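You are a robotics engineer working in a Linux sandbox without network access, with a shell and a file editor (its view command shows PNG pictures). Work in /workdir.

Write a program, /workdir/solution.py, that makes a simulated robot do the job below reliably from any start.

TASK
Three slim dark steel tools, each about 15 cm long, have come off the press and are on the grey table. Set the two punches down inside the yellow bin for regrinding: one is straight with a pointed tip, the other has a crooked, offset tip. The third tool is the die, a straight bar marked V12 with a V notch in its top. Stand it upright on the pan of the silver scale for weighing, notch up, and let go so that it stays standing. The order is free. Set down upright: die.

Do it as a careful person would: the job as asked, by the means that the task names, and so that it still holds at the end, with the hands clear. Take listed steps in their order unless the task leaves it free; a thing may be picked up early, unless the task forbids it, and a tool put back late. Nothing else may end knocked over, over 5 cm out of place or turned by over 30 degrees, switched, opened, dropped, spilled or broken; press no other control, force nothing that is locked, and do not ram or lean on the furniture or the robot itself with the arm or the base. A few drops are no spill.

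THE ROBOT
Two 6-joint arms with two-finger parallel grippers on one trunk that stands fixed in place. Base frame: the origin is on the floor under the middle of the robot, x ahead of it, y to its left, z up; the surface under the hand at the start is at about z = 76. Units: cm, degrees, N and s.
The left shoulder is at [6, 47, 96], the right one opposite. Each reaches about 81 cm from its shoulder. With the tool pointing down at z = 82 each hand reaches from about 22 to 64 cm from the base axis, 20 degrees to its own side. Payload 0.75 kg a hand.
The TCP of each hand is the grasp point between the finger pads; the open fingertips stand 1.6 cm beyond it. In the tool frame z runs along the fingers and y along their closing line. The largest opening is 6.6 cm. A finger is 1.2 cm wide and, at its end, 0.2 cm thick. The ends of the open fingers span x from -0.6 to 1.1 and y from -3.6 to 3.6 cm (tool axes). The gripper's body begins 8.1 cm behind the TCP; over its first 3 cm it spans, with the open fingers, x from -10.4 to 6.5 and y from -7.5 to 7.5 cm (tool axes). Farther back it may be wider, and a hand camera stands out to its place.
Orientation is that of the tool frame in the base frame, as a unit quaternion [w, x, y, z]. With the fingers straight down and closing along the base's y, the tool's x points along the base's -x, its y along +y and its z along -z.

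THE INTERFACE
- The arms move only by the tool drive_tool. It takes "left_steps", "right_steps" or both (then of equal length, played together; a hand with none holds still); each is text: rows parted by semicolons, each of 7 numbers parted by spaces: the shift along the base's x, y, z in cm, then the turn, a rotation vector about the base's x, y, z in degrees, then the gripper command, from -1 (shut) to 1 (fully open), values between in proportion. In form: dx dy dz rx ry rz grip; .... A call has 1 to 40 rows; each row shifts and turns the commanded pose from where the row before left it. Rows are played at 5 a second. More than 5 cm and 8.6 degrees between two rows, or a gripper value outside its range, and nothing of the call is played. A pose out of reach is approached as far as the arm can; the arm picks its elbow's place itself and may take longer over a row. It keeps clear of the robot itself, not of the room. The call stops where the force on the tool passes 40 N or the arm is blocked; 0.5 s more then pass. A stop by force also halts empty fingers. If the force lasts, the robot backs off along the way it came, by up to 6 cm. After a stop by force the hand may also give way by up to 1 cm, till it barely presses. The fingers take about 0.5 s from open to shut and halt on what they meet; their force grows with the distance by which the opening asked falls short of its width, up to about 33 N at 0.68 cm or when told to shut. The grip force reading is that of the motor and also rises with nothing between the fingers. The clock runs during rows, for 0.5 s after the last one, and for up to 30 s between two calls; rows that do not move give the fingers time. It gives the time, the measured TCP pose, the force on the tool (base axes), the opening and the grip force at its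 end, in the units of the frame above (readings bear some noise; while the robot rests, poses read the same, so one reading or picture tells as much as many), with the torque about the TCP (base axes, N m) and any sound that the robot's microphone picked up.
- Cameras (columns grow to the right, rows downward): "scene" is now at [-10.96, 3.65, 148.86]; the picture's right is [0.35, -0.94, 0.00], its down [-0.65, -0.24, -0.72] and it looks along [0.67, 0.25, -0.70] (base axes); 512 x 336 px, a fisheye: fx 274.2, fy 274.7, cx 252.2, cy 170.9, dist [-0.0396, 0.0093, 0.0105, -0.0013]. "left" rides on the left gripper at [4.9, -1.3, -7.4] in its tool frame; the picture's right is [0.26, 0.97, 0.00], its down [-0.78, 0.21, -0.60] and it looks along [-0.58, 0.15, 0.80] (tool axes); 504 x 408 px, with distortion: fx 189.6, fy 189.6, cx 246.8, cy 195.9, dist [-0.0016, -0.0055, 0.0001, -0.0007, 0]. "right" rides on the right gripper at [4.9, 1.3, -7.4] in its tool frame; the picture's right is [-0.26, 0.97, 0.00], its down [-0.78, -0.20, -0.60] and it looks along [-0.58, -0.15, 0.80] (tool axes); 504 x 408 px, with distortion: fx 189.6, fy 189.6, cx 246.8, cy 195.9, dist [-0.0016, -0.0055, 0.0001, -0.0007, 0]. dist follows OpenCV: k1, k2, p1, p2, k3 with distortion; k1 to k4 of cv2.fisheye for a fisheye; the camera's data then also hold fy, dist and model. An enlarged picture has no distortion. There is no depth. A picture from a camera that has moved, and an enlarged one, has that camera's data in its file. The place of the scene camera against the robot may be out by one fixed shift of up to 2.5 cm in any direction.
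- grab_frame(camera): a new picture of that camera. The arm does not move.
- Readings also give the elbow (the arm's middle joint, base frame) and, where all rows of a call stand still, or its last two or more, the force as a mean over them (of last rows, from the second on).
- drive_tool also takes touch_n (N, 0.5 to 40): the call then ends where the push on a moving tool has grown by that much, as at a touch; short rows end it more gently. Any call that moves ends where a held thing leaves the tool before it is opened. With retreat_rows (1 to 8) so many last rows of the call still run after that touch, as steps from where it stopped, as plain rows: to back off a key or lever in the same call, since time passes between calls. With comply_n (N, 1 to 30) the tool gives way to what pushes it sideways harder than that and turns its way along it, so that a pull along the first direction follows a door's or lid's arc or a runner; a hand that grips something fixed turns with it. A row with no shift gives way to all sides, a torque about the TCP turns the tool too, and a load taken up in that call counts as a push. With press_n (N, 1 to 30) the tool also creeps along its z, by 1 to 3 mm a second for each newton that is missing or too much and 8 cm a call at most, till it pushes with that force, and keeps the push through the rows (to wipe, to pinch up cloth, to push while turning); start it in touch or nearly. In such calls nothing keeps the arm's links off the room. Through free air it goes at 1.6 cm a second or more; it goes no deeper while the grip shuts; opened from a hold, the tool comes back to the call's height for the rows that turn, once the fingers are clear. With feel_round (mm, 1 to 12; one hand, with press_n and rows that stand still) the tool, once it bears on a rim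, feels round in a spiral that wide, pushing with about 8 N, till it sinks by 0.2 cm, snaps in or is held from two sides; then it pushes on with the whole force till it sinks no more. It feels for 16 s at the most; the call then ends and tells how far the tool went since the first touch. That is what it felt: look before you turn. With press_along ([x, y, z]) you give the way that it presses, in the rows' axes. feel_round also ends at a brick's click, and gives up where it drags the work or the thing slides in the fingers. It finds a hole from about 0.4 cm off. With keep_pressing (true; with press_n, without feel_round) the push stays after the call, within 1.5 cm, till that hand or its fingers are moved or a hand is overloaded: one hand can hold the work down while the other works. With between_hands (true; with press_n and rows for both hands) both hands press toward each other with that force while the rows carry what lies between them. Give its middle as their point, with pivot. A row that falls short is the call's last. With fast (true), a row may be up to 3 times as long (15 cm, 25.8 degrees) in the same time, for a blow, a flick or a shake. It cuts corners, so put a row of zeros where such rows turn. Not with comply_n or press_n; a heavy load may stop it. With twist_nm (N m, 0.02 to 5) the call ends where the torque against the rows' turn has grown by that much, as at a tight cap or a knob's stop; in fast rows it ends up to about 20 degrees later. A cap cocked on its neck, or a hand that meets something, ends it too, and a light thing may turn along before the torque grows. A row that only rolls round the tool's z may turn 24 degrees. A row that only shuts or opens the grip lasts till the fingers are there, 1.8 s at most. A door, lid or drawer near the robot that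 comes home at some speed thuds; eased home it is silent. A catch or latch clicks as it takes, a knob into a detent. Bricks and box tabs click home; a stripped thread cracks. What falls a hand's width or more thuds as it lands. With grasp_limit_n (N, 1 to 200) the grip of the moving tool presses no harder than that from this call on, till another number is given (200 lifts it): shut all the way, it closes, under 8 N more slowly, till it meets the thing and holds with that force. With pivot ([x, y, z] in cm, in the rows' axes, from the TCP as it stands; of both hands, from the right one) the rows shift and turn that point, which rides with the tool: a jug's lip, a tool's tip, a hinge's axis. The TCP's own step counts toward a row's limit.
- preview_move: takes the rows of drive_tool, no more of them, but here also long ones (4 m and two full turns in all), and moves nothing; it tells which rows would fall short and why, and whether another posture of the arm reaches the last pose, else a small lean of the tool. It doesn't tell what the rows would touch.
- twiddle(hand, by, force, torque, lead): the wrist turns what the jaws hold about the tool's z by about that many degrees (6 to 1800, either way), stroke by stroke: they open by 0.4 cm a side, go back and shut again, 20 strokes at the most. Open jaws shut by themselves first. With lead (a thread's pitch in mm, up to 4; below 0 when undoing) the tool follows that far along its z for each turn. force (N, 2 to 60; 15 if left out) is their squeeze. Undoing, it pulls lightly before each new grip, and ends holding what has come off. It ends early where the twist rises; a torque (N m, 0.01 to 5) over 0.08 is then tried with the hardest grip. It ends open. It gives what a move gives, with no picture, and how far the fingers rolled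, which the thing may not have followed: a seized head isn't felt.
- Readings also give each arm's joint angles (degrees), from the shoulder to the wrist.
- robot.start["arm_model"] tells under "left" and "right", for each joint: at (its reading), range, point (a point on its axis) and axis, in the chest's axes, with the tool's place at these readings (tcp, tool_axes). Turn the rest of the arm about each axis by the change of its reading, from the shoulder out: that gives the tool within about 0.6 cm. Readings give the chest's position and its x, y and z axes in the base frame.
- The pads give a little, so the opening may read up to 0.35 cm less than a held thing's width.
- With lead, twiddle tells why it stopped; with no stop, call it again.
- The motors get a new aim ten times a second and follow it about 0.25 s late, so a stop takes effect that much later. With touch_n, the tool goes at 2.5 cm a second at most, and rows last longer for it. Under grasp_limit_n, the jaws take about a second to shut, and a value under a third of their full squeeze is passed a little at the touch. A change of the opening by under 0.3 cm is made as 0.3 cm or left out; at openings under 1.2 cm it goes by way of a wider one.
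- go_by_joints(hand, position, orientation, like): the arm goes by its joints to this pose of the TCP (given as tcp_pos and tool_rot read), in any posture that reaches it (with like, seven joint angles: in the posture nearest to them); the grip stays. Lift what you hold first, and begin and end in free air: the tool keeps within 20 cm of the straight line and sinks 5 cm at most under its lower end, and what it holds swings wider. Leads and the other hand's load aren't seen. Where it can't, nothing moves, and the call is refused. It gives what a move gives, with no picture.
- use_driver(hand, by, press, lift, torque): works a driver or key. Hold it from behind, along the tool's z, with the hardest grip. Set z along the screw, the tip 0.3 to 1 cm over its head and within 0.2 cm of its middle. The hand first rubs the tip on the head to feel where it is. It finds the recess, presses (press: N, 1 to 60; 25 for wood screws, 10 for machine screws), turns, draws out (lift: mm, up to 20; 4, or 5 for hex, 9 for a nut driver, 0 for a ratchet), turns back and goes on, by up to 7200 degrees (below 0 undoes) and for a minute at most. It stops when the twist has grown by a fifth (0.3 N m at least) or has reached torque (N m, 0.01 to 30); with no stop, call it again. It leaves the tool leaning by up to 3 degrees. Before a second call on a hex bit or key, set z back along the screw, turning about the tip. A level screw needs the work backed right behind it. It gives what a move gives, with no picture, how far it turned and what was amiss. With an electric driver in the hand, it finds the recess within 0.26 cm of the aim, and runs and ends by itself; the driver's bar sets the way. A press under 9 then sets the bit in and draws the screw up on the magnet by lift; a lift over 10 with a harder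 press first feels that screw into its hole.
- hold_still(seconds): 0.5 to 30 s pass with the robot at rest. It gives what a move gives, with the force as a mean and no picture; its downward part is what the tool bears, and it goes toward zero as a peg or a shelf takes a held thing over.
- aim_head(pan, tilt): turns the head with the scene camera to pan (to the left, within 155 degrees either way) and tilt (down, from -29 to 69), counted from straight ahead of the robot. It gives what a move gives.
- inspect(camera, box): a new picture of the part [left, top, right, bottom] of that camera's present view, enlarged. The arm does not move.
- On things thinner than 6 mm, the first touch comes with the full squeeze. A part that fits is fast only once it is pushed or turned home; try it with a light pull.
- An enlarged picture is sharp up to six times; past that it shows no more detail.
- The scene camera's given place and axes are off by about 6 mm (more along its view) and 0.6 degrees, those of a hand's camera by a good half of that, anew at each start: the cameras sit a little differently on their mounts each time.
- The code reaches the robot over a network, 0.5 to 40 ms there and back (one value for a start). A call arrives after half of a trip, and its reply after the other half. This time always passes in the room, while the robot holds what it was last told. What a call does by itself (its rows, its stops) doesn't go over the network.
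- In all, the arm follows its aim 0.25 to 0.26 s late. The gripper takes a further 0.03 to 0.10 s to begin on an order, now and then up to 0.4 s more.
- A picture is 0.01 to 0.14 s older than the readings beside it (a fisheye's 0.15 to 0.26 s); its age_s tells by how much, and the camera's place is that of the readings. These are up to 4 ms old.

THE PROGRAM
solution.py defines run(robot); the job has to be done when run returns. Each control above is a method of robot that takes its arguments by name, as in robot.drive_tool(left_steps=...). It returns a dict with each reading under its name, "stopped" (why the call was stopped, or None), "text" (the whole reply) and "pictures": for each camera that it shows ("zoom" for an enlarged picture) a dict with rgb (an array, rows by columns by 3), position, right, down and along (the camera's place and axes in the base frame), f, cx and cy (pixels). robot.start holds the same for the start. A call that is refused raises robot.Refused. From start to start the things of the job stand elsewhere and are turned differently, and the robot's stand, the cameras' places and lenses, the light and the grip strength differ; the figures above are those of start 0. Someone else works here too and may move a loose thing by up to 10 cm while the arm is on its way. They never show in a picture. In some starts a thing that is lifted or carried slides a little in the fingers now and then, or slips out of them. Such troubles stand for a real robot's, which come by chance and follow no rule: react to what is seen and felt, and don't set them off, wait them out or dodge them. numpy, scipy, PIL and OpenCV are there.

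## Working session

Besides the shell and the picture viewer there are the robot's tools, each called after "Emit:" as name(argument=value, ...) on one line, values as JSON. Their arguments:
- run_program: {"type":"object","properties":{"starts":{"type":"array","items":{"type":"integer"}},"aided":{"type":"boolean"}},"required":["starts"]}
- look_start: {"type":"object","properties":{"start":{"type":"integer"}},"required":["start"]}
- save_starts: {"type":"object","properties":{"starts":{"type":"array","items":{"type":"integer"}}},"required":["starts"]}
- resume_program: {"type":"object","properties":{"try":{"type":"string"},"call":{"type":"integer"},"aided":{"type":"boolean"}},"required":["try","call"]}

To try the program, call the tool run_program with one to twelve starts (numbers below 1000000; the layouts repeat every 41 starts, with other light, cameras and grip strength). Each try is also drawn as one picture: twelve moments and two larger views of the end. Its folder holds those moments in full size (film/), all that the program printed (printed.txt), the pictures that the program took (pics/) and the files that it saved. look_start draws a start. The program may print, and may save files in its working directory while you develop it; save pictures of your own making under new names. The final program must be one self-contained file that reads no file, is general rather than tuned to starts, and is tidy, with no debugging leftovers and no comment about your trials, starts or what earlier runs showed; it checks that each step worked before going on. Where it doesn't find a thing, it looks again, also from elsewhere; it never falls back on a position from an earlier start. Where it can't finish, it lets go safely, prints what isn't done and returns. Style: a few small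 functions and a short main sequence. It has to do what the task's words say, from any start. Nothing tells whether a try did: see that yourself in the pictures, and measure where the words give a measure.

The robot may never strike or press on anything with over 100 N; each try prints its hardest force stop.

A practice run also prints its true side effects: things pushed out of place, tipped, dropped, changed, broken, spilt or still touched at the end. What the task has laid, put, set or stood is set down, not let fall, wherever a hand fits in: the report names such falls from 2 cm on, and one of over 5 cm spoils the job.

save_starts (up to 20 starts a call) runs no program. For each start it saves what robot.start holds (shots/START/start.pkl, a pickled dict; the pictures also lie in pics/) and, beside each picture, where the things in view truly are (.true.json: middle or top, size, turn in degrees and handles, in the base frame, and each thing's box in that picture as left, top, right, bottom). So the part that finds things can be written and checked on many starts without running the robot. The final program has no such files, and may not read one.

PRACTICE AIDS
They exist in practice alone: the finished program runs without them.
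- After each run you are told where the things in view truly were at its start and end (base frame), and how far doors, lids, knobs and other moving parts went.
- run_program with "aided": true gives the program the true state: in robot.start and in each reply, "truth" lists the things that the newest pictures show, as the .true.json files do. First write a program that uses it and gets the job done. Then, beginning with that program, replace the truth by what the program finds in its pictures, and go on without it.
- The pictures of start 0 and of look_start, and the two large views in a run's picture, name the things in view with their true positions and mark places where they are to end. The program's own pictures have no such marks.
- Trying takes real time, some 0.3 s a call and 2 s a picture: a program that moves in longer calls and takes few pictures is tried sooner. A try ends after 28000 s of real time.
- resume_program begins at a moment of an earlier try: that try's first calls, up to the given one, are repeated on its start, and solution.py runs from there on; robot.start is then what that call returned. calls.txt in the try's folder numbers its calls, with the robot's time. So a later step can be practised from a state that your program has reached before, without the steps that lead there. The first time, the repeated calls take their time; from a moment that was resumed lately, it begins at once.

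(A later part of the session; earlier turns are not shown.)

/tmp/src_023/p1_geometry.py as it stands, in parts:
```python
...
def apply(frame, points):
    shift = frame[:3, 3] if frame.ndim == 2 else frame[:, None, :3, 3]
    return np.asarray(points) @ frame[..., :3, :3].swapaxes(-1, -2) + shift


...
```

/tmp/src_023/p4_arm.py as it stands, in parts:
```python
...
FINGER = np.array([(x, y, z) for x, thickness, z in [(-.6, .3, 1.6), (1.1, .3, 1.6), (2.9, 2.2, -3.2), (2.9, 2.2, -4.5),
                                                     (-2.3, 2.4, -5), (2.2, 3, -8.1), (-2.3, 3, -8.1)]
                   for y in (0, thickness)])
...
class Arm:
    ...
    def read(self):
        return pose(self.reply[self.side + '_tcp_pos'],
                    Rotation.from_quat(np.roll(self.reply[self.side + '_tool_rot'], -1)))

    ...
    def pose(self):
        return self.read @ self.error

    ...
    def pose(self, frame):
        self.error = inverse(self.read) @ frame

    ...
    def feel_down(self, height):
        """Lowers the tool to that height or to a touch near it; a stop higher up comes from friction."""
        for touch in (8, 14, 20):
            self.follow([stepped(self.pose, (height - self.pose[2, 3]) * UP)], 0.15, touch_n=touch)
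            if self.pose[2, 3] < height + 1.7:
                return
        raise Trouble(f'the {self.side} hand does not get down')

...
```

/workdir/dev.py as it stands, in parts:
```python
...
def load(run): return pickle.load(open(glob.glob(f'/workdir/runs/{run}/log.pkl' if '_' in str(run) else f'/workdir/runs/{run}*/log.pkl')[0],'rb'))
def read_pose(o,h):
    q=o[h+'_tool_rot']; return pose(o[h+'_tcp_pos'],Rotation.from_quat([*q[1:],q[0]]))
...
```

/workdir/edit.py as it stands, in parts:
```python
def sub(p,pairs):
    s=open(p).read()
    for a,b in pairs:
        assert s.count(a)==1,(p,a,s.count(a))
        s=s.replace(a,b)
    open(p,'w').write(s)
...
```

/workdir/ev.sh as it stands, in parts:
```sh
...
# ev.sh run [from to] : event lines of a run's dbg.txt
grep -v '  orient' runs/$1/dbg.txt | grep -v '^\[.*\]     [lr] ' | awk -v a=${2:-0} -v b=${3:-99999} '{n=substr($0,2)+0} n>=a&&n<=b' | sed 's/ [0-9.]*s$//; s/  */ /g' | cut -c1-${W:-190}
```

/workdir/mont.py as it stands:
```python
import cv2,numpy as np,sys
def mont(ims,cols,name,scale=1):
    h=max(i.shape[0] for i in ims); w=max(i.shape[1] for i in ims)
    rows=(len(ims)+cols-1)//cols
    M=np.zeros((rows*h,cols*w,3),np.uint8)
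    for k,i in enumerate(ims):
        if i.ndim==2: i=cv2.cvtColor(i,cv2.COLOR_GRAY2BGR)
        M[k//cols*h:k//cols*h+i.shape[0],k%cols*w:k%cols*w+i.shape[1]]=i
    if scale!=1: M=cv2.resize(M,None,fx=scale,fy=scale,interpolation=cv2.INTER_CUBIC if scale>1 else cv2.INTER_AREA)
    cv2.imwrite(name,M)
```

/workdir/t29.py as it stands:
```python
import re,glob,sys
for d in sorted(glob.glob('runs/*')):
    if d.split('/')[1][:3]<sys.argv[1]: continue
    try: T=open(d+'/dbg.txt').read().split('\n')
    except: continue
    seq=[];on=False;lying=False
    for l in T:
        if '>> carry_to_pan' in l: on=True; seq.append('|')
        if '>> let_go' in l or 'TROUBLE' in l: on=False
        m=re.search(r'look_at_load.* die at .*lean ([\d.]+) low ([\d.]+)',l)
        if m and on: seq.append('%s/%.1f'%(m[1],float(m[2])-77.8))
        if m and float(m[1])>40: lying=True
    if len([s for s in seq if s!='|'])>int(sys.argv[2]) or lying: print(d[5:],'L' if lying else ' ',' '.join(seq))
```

```bash
cd /workdir; g(){ n=$(grep -m1 'does not get down' runs/$1/dbg.txt | awk '{print substr($0,2)+0}'); grep -v '  orient' runs/$1/dbg.txt | awk -v a=$((n-$2)) -v b=$((n+$3)) '{n=substr($0,2)+0} n>=a&&n<=b' | sed 's/  */ /g; s/ [0-9.]*s$//; s/| TRUE.*low 0//; s/STOP stopped in/S/; s/(.*hand).*//; s/lean 90.0 low 76.00//' | cut -c1-170; echo; }; g 023_start88 12 58 | grep -v 'pick\|TROUBLE' | head -44; g 023_start91 5 22 | grep -v 'pick\|TROUBLE' | head -16
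```

```text
[160 227.4] look_at True 0.57 [0.57, 0.8] offset punch at [ 31.6 -18.6 76.7] az -89   [ 0. 0. 0.3 -3.3 3.2 3.4]
[161 230.9] r 7 d [-0.8 -0.8 -7.3 8.6 1. -1.8] at [ 32.4 -21.7 82.2] q [133. 59. 27. 72.] F [3. 2. 6.] w 5.35 0.0 
[165 230.9] look_at True 0.72 [0.72, 0.39] offset punch at [ 32.2 -19.6 76.7] az -90   [-0.3 -0. 1.1 -1.1 0.7 3.7]
[166 233.9] r 6 d [ 1. -1.2 -3.3 -2.1 2.1 -1.1] at [ 32.8 -23.2 78.5] q [132. 62. 26. 67.] F [-10. -5. 6.] w 5.35 0.1 
[167 234.8] r 2 d [ 0.5 0.2 0. 0.2 -0.6 -0.2] at [ 33.3 -23. 78.4] q [131. 63. 26. 66.] F [-8. -4. 6.] w 5.35 0.0 
[168 236.9] r 16 d [ 0. 0. -2.3 0. 0. 0. ] at [ 33.4 -23. 77.9] q [131. 64. 25. 64.] F [-5. -2. 0.] w 5.34 0.0 S row 7 
[169 238.4] r 13 d [ 0. 0. -1.9 0. 0. 0. ] at [ 33.5 -23. 77.9] q [131. 64. 25. 64.] F [-5. -2. 1.] w 5.34 0.0 S row 5 
[170 240.3] r 13 d [ 0. 0. -1.9 0. 0. 0. ] at [ 33.6 -23. 77.9] q [131. 65. 26. 64.] F [-3. -2. 2.] w 5.34 0.1 S row 7 
[171 249.5] r 3 d [0. 0. 0. 0. 0. 0.] at [ 33.6 -22.9 77.9] q [131. 65. 26. 64.] F [-1. 1. 1.] w 5.35 0.1 
[172 250.9] r 4 d [-0.2 0. 10.8 -0.1 -0. 0.1] at [ 33.4 -23. 87.5] q [128. 38. 38. 96.] F [-2. -1. -9.] w 5.35 0.0 
[176 250.9] look_at True 0.63 [0.63, 0.79] offset punch at [ 31.9 -18.9 76.7] az -90   [ 0.2 0. 0.4 -2.2 3.5 4.9]
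[177 253.9] r 6 d [-0.7 0.8 -5.3 2.3 -3.8 0.6] at [ 33.2 -22.1 84. ] q [133. 56. 27. 75.] F [4. 1. 6.] w 5.35 0.1 
[178 255.2] r 4 d [-0.4 -0.1 -1.7 -0.8 1.3 -0.3] at [ 32.7 -22.1 82.4] q [134. 60. 26. 71.] F [5. 1. 6.] w 5.35 0.1 
[182 255.2] look_at True 0.73 [0.73, 0.44] offset punch at [ 32.3 -19.5 76.7] az -90   [-0.2 -0.1 1.2 0.4 1.3 4. ]
[183 258.3] r 6 d [ 0.7 -0.6 -3.7 -3.4 2.5 0.2] at [ 32.8 -23. 78.4] q [132. 59. 25. 71.] F [-10. -6. 5.] w 5.35 0.0 
[184 259.0] r 1 d [ 0.5 0.2 0. 0.3 -0.7 0.2] at [ 33.3 -22.9 78.4] q [131. 59. 24. 70.] F [-8. -7. 6.] w 5.35 0.1 
[185 260.9] r 17 d [ 0. 0. -2.5 0. 0. 0. ] at [ 33.3 -22.9 77.9] q [131. 60. 24. 68.] F [-6. -1. -1.] w 5.35 0.1 S row 7 
[186 262.4] r 14 d [ 0. 0. -2. 0. 0. 0.] at [ 33.4 -22.8 78. ] q [131. 60. 24. 68.] F [-2. -1. -0.] w 5.38 0.4 S row 5 
[187 264.4] r 14 d [ 0. 0. -2. 0. 0. 0.] at [ 33.4 -22.8 77.9] q [131. 61. 24. 67.] F [-4. -2. 0.] w 5.35 0.0 S row 7 
[188 273.1] r 3 d [0. 0. 0. 0. 0. 0.] at [ 33.5 -22.8 77.9] q [130. 61. 24. 68.] F [-0. 0. 1.] w 5.35 0.0 
[189 274.4] r 4 d [-0.1 -0.1 10.7 0.1 -0. -0.5] at [ 33.3 -23.1 87.7] q [127. 34. 39. 99.] F [ -1. -1. -10.] w 5.35 0.0 
[193 274.4] look_at True 0.61 [0.61, 0.79] offset punch at [ 31.8 -18.9 76.7] az -90   [ 0.2 -0. 0.3 -2.2 3.4 4.9]
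[194 277.6] r 6 d [-0.6 0.9 -5.4 3.9 -3.1 -0.1] at [ 33.2 -21.9 83.8] q [133. 57. 26. 75.] F [4. 0. 6.] w 5.35 0.0 
[195 279.1] r 4 d [-0.4 -0.2 -1.5 -0.8 1.5 0.2] at [ 32.8 -22. 82.3] q [133. 60. 26. 71.] F [ 4. -0. 6.] w 5.35 0.1 
[199 279.1] look_at True 0.71 [0.71, 0.46] offset punch at [ 32.3 -19.5 76.7] az -90   [-0.2 -0. 1.3 -0.1 1.2 4. ]
[200 282.2] r 6 d [ 0.6 -0.8 -3.6 -3. 2.4 0.2] at [ 32.7 -23. 78.4] q [132. 61. 25. 69.] F [-9. -5. 6.] w 5.35 0.1 
[201 283.1] r 2 d [ 0.5 0.1 -0. 0.2 -0.6 0.1] at [ 33.4 -22.8 78.3] q [131. 60. 25. 69.] F [-10. -5. 6.] w 5.35 0.0 
[202 285.0] r 17 d [ 0. 0. -2.5 0. 0. 0. ] at [ 33.5 -22.8 77.9] q [131. 62. 24. 67.] F [-4. -2. -1.] w 5.37 0.7 S row 7 
[203 286.7] r 15 d [ 0. 0. -2.1 0. 0. 0. ] at [ 33.5 -22.8 77.9] q [131. 62. 25. 66.] F [-3. 1. -0.] w 5.37 0.2 S row 6 
[204 288.6] r 14 d [ 0. 0. -2.1 0. 0. 0. ] at [ 33.6 -22.8 77.9] q [130. 62. 24. 67.] F [-2. 0. -1.] w 5.38 0.5 S row 7 
[205 296.6] r 3 d [0. 0. 0. 0. 0. 0.] at [ 33.6 -22.8 77.9] q [130. 62. 24. 67.] F [2. 1. 1.] w 5.37 0.4 
[206 305.2] r 40 d [ -0.3 -0.1 13.5 -0. -28.6 179.8] at [ 33.5 -22.8 92.2] q [115. 20. 57. -66.] F [2. 2. 6.] w 5.35 0.1 
[207 305.9] r 1 d [ 0. 0. -2.8 0. 0. 0. ] at [ 33.6 -22.9 89.3] q [118. 22. 52. -69.] F [3. 2. 6.] w 5.35 0.1 
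[211 305.9] look_at True 0.69 [0.69] offset punch at [ 31.7 -17.8 76.7] az -90   [ 0. -0.4 0.2 -4.4 1.3 2.4]
[212 309.6] r 7 d [-1. 2.2 -6.8 4.8 -5.7 -0.9] at [ 32.5 -20.6 82.4] q [127. 36. 30. -82.] F [3. 2. 8.] w 5.35 0.0 
[216 309.6] look_at True 0.66 [0.66] offset punch at [ 31.9 -17.7 76.7] az -91   [-0. -0. 0.3 -3.5 2.3 2.9]
[217 312.7] r 4 d [ 0.3 -0.4 -2.6 -0.9 -1.3 -1.4] at [ 32.8 -21.1 79.8] q [128. 40. 24. -86.] F [3. 1. 6.] w 5.35 0.1 
[218 316.0] r 19 d [ 0. 0. -2.8 0. 0. 0. ] at [ 32.8 -21. 78.3] q [128. 45. 22. -91.] F [3. 0. 4.] w 5.25 0.0 S row 14 
[222 316.0] look_at True 0.60 [0.6] offset punch at [ 32. -18.2 76.7] az -90   [ 0.1 -0.3 0.2 0. 4.4 4.7]
[223 318.9] r 3 d [0. 0. 0. 0. 0. 0.] at [ 32.8 -21.1 78.3] q [128. 44. 22. -91.] F [-3. -3. 0.] w 2.06 21.0 
[224 321.0] r 8 d [0. 0. 5.5 0. 0. 0. ] at [ 32.2 -21.5 82.5] q [128. 32. 30. -77.] F [ -2. -2. -15.] w 1.95 21.1 
[224 321.0] >> lay_in_bin right
[225 330.6] r 40 d [ -4.7 18.9 18.3 -7. 13. -54.5] at [ 28.5 -2.2 101.4] q [71. 1. 77. 32.] F [ -9. -19. -11.] w 1.95 21.0 
[226 333.1] r 10 d [ 3.1 6.4 0. 4.8 7.5 -42.9] at [ 31.6 4.3 101.2] q [41. -0. 88. 77.] F [-13. -30. -15.] w 1.93 21.2 
[118 132.3] look_at True 0.77 [0.77, 0.82] straight punch at [32.9 35. 76.7] az 93   [-0. -0. 1. -0.4 -3.9 1. ]
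[119 135.0] l 4 d [-0.3 -0. -2.9 -0.1 2.3 -0.2] at [32.4 38.1 78.6] q [136. 32. 36. 71.] F [-9. 1. 5.] w 5.41 0.0 
[120 137.2] l 17 d [ 0. 0. -2.5 0. 0. 0. ] at [32.5 38.1 77.9] q [136. 33. 35. 70.] F [-3. 2. 3.] w 5.38 0.0 S row 9 
[121 138.8] l 12 d [ 0. 0. -1.8 0. 0. 0. ] at [32.5 38.1 77.9] q [136. 33. 35. 70.] F [-5. 2. 4.] w 5.38 0.0 S row 5 
[122 140.5] l 12 d [ 0. 0. -1.8 0. 0. 0. ] at [32.5 38.1 77.8] q [136. 33. 35. 69.] F [-6. 0. 4.] w 5.38 0.0 S row 6 
[123 142.3] l 3 d [0. 0. 0. 0. 0. 0.] at [32.5 38.1 77.9] q [136. 33. 35. 70.] F [-5. -1. 1.] w 5.38 0.1 
[124 151.0] l 40 d [ 0.2 0.1 16.6 1.4 -40.2 -180.2] at [33. 38.2 95.3] q [ 134. 49. 69. -122.] F [1. 0. 6.] w 5.41 0.0 
[125 152.0] l 2 d [ 0. 0. -5.5 0. 0. 0. ] at [33.1 38.2 89.4] q [ 138. 54. 61. -134.] F [1. 1. 6.] w 5.41 0.1 
[129 152.0] look_at True 0.73 [0.73, 0.83] straight punch at [32.7 35.2 76.7] az 92   [-0.1 -0. 0.4 0.5 1.1 0.9]
[130 155.3] l 7 d [-0.5 0.2 -6.9 -0.3 1.1 -3.2] at [32.6 38.3 82.4] q [ 139. 60. 55. -150.] F [-3. 0. 5.] w 5.41 0.1 
[134 155.3] look_at True 0.78 [0.78, 0.84] straight punch at [32.8 35. 76.7] az 93   [-0.1 0. 0.5 0.3 0.7 0.7]
[135 157.9] l 4 d [ 0.1 -0.1 -2.8 0.7 0. -0. ] at [32.5 38.3 79.5] q [ 139. 64. 51. -156.] F [-5. 1. 7.] w 5.41 0.0 
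[136 161.2] l 18 d [ 0. 0. -2.7 0. 0. 0. ] at [32.5 38.3 77.8] q [ 139. 66. 50. -159.] F [-3. 0. 2.] w 5.44 1.5 S row 14 
[140 161.2] look_at True 0.77 [0.77, 0.83] straight punch at [32.8 35. 76.7] az 93   [-0. 0. 0.6 0.3 0.9 0.8]
[141 163.7] l 3 d [0. 0. 0. 0. 0. 0.] at [32.5 38.2 77.8] q [ 139. 66. 50. -159.] F [-4. -1. 1.] w 2.37 30.9 
[142 165.8] l 8 d [0. 0. 5.5 0. 0. 0. ] at [32.4 38.3 82.8] q [ 139. 58. 55. -146.] F [ 2. 0. -14.] w 2.37 31.1 
```

```bash
cd /workdir && export OMP_NUM_THREADS=1 OPENBLAS_NUM_THREADS=1 && cat > t31.py <<'E'
from dev import *
import sys
rows=[]
for d in sorted(glob.glob('runs/*')):
    if not sys.argv[1]<=d[5:8]<=sys.argv[2]: continue
    try: L=pickle.load(open(d+'/log.pkl','rb'))
    except Exception: continue
    D=[(i,k,o) for i,(n,k,o) in enumerate(L) if n=='drive_tool']
    for j,(i,k,o) in enumerate(D[:-3]):
        if 'touch_n' in k and 'touch_n' not in D[j+1][1]:
            h='left' if 'left_steps' in k else 'right'; P=read_pose(o,h); w=o[h+'_grip_width']
            if w<4.5: continue
            f=FINGER+(0,w/2,0); tip=apply(P,np.r_[f,f*(1,-1,1)])[:,2].min()-76
            gripped=D[j+1][2][h+'_grip_width']<4.5
            lost=any('left the tool' in (x[2]['stopped'] or '') for x in D[j+1:j+4])
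            rows.append((tip,k['touch_n'],bool(o['stopped']),gripped,lost,d[5:],i))
    del L
pickle.dump(rows,open('/tmp/tips.pkl','wb'))
for name,sel in (('gripped, touch',lambda r:r[3] and r[2]),('gripped, no touch',lambda r:r[3] and not r[2]),('not gripped',lambda r:not r[3]),('lost',lambda r:r[4])):
    t=np.array([r[0] for r in rows if sel(r)]); print(name,len(t),np.round(np.percentile(t,[0,10,50,90,100]),2) if len(t) else '')
print([(round(r[0],1),r[1],r[5],r[6]) for r in rows if not r[3]])
print([(round(r[0],1),r[1],r[2],r[4],r[5],r[6]) for r in rows if r[3] and r[0]>0.7])
E
python3 t31.py 018 023 | cut -c1-1200
```

```text
gripped, touch 111 [-1.03 -0.41 -0.09  0.18  1.02]
gripped, no touch 9 [-0.2  -0.15  0.05  0.21  0.41]
not gripped 9 [-0.2  -0.18  0.14  1.19  1.4 ]
lost 16 [-0.69 -0.4  -0.03  0.07  0.15]
[(np.float64(1.4), 20, '018_start46', 157), (np.float64(1.1), 8, '019_start65', 104), (np.float64(-0.2), 20, '020_start51', 81), (np.float64(-0.2), 20, '020_start51', 97), (np.float64(-0.2), 20, '020_start51', 114), (np.float64(0.2), 20, '023_start88', 170), (np.float64(0.1), 20, '023_start88', 187), (np.float64(0.1), 20, '023_start88', 204), (np.float64(-0.1), 20, '023_start91', 122)]
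[(np.float64(0.9), 8, True, False, '018_start78', 166), (np.float64(1.0), 8, True, False, '020_start68', 279)]
```

```bash
cd /workdir && python3 - <<'E'
from edit import *
sub('src/p4_arm.py',[("            if self.pose[2, 3] < height + 1.7:\n","            if self.read[2, 3] < height + 1.45:\n")])
E
./mk.sh dev; python3 t29.py 023 0 | cut -c1-150; W=150 ./ev.sh 023_start92 | sed -n 7,16p
```

```text
023_start82   | 7.7/4.5 0.8/2.2 0.4/0.5 0.5/0.0
023_start83   | 8.2/5.7 0.6/3.5 0.4/0.8 0.5/0.0
023_start84   | 8.7/4.4 0.2/1.5 0.4/0.2
023_start85   | 11.9/4.1 0.5/1.8 1.0/0.3
023_start86   | 5.5/5.6 0.4/3.1 0.1/1.0 0.2/0.0
023_start87   | 5.6/5.2 0.8/2.9 0.4/0.8 0.5/-0.0
023_start88   | 9.0/4.7 5.1/2.8 0.5/1.2 0.3/-0.1
023_start89   | 1.8/6.1 0.5/3.7 2.1/1.0 0.3/-0.0
023_start90   | 3.9/5.3 0.7/3.0 0.7/1.0 0.3/-0.1
023_start91   | 4.6/5.2 0.6/2.7 0.5/0.8 0.4/-0.0
023_start92   | | 4.6/5.1 1.1/2.3 0.6/0.8 0.1/-0.2
023_start93   | 6.6/5.6 0.6/3.1 0.1/1.2 0.3/-0.1
[ 31 9.6] >> pick right die 
[ 38 42.4] look_at True 0.77 [0.77, 0.73] die at [ 42.3 -16.6 83.5] az -167 lean 0.0 low 76.00 ax [-0. -0.] | TRUE None yaw None tilt None low 0 [ 0.1
[ 43 45.6] look_at True 0.78 [0.78, 0.63] die at [ 42.2 -16.6 83.5] az -169 lean 0.0 low 75.99 ax [-0. -0.] | TRUE None yaw None tilt None low 0 [-0. 
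[ 46 53.2] >> stand_on_pan right
[ 46 53.2] >> swing_plumb right
[ 46 53.2] >> carry_to_pan right left
[ 47 54.8] !! TROUBLE the die left the fingers
[ 47 54.8] !! TROUBLE the die left the fingers
[ 47 54.8] >> die_on_pan die
[ 64 63.9] search_for True 0.81 die at [ 42.9 -16.9 83.5] az -170 lean 0.0 low 76.00 ax [-0. -0.] | TRUE None yaw None tilt None low 0
```

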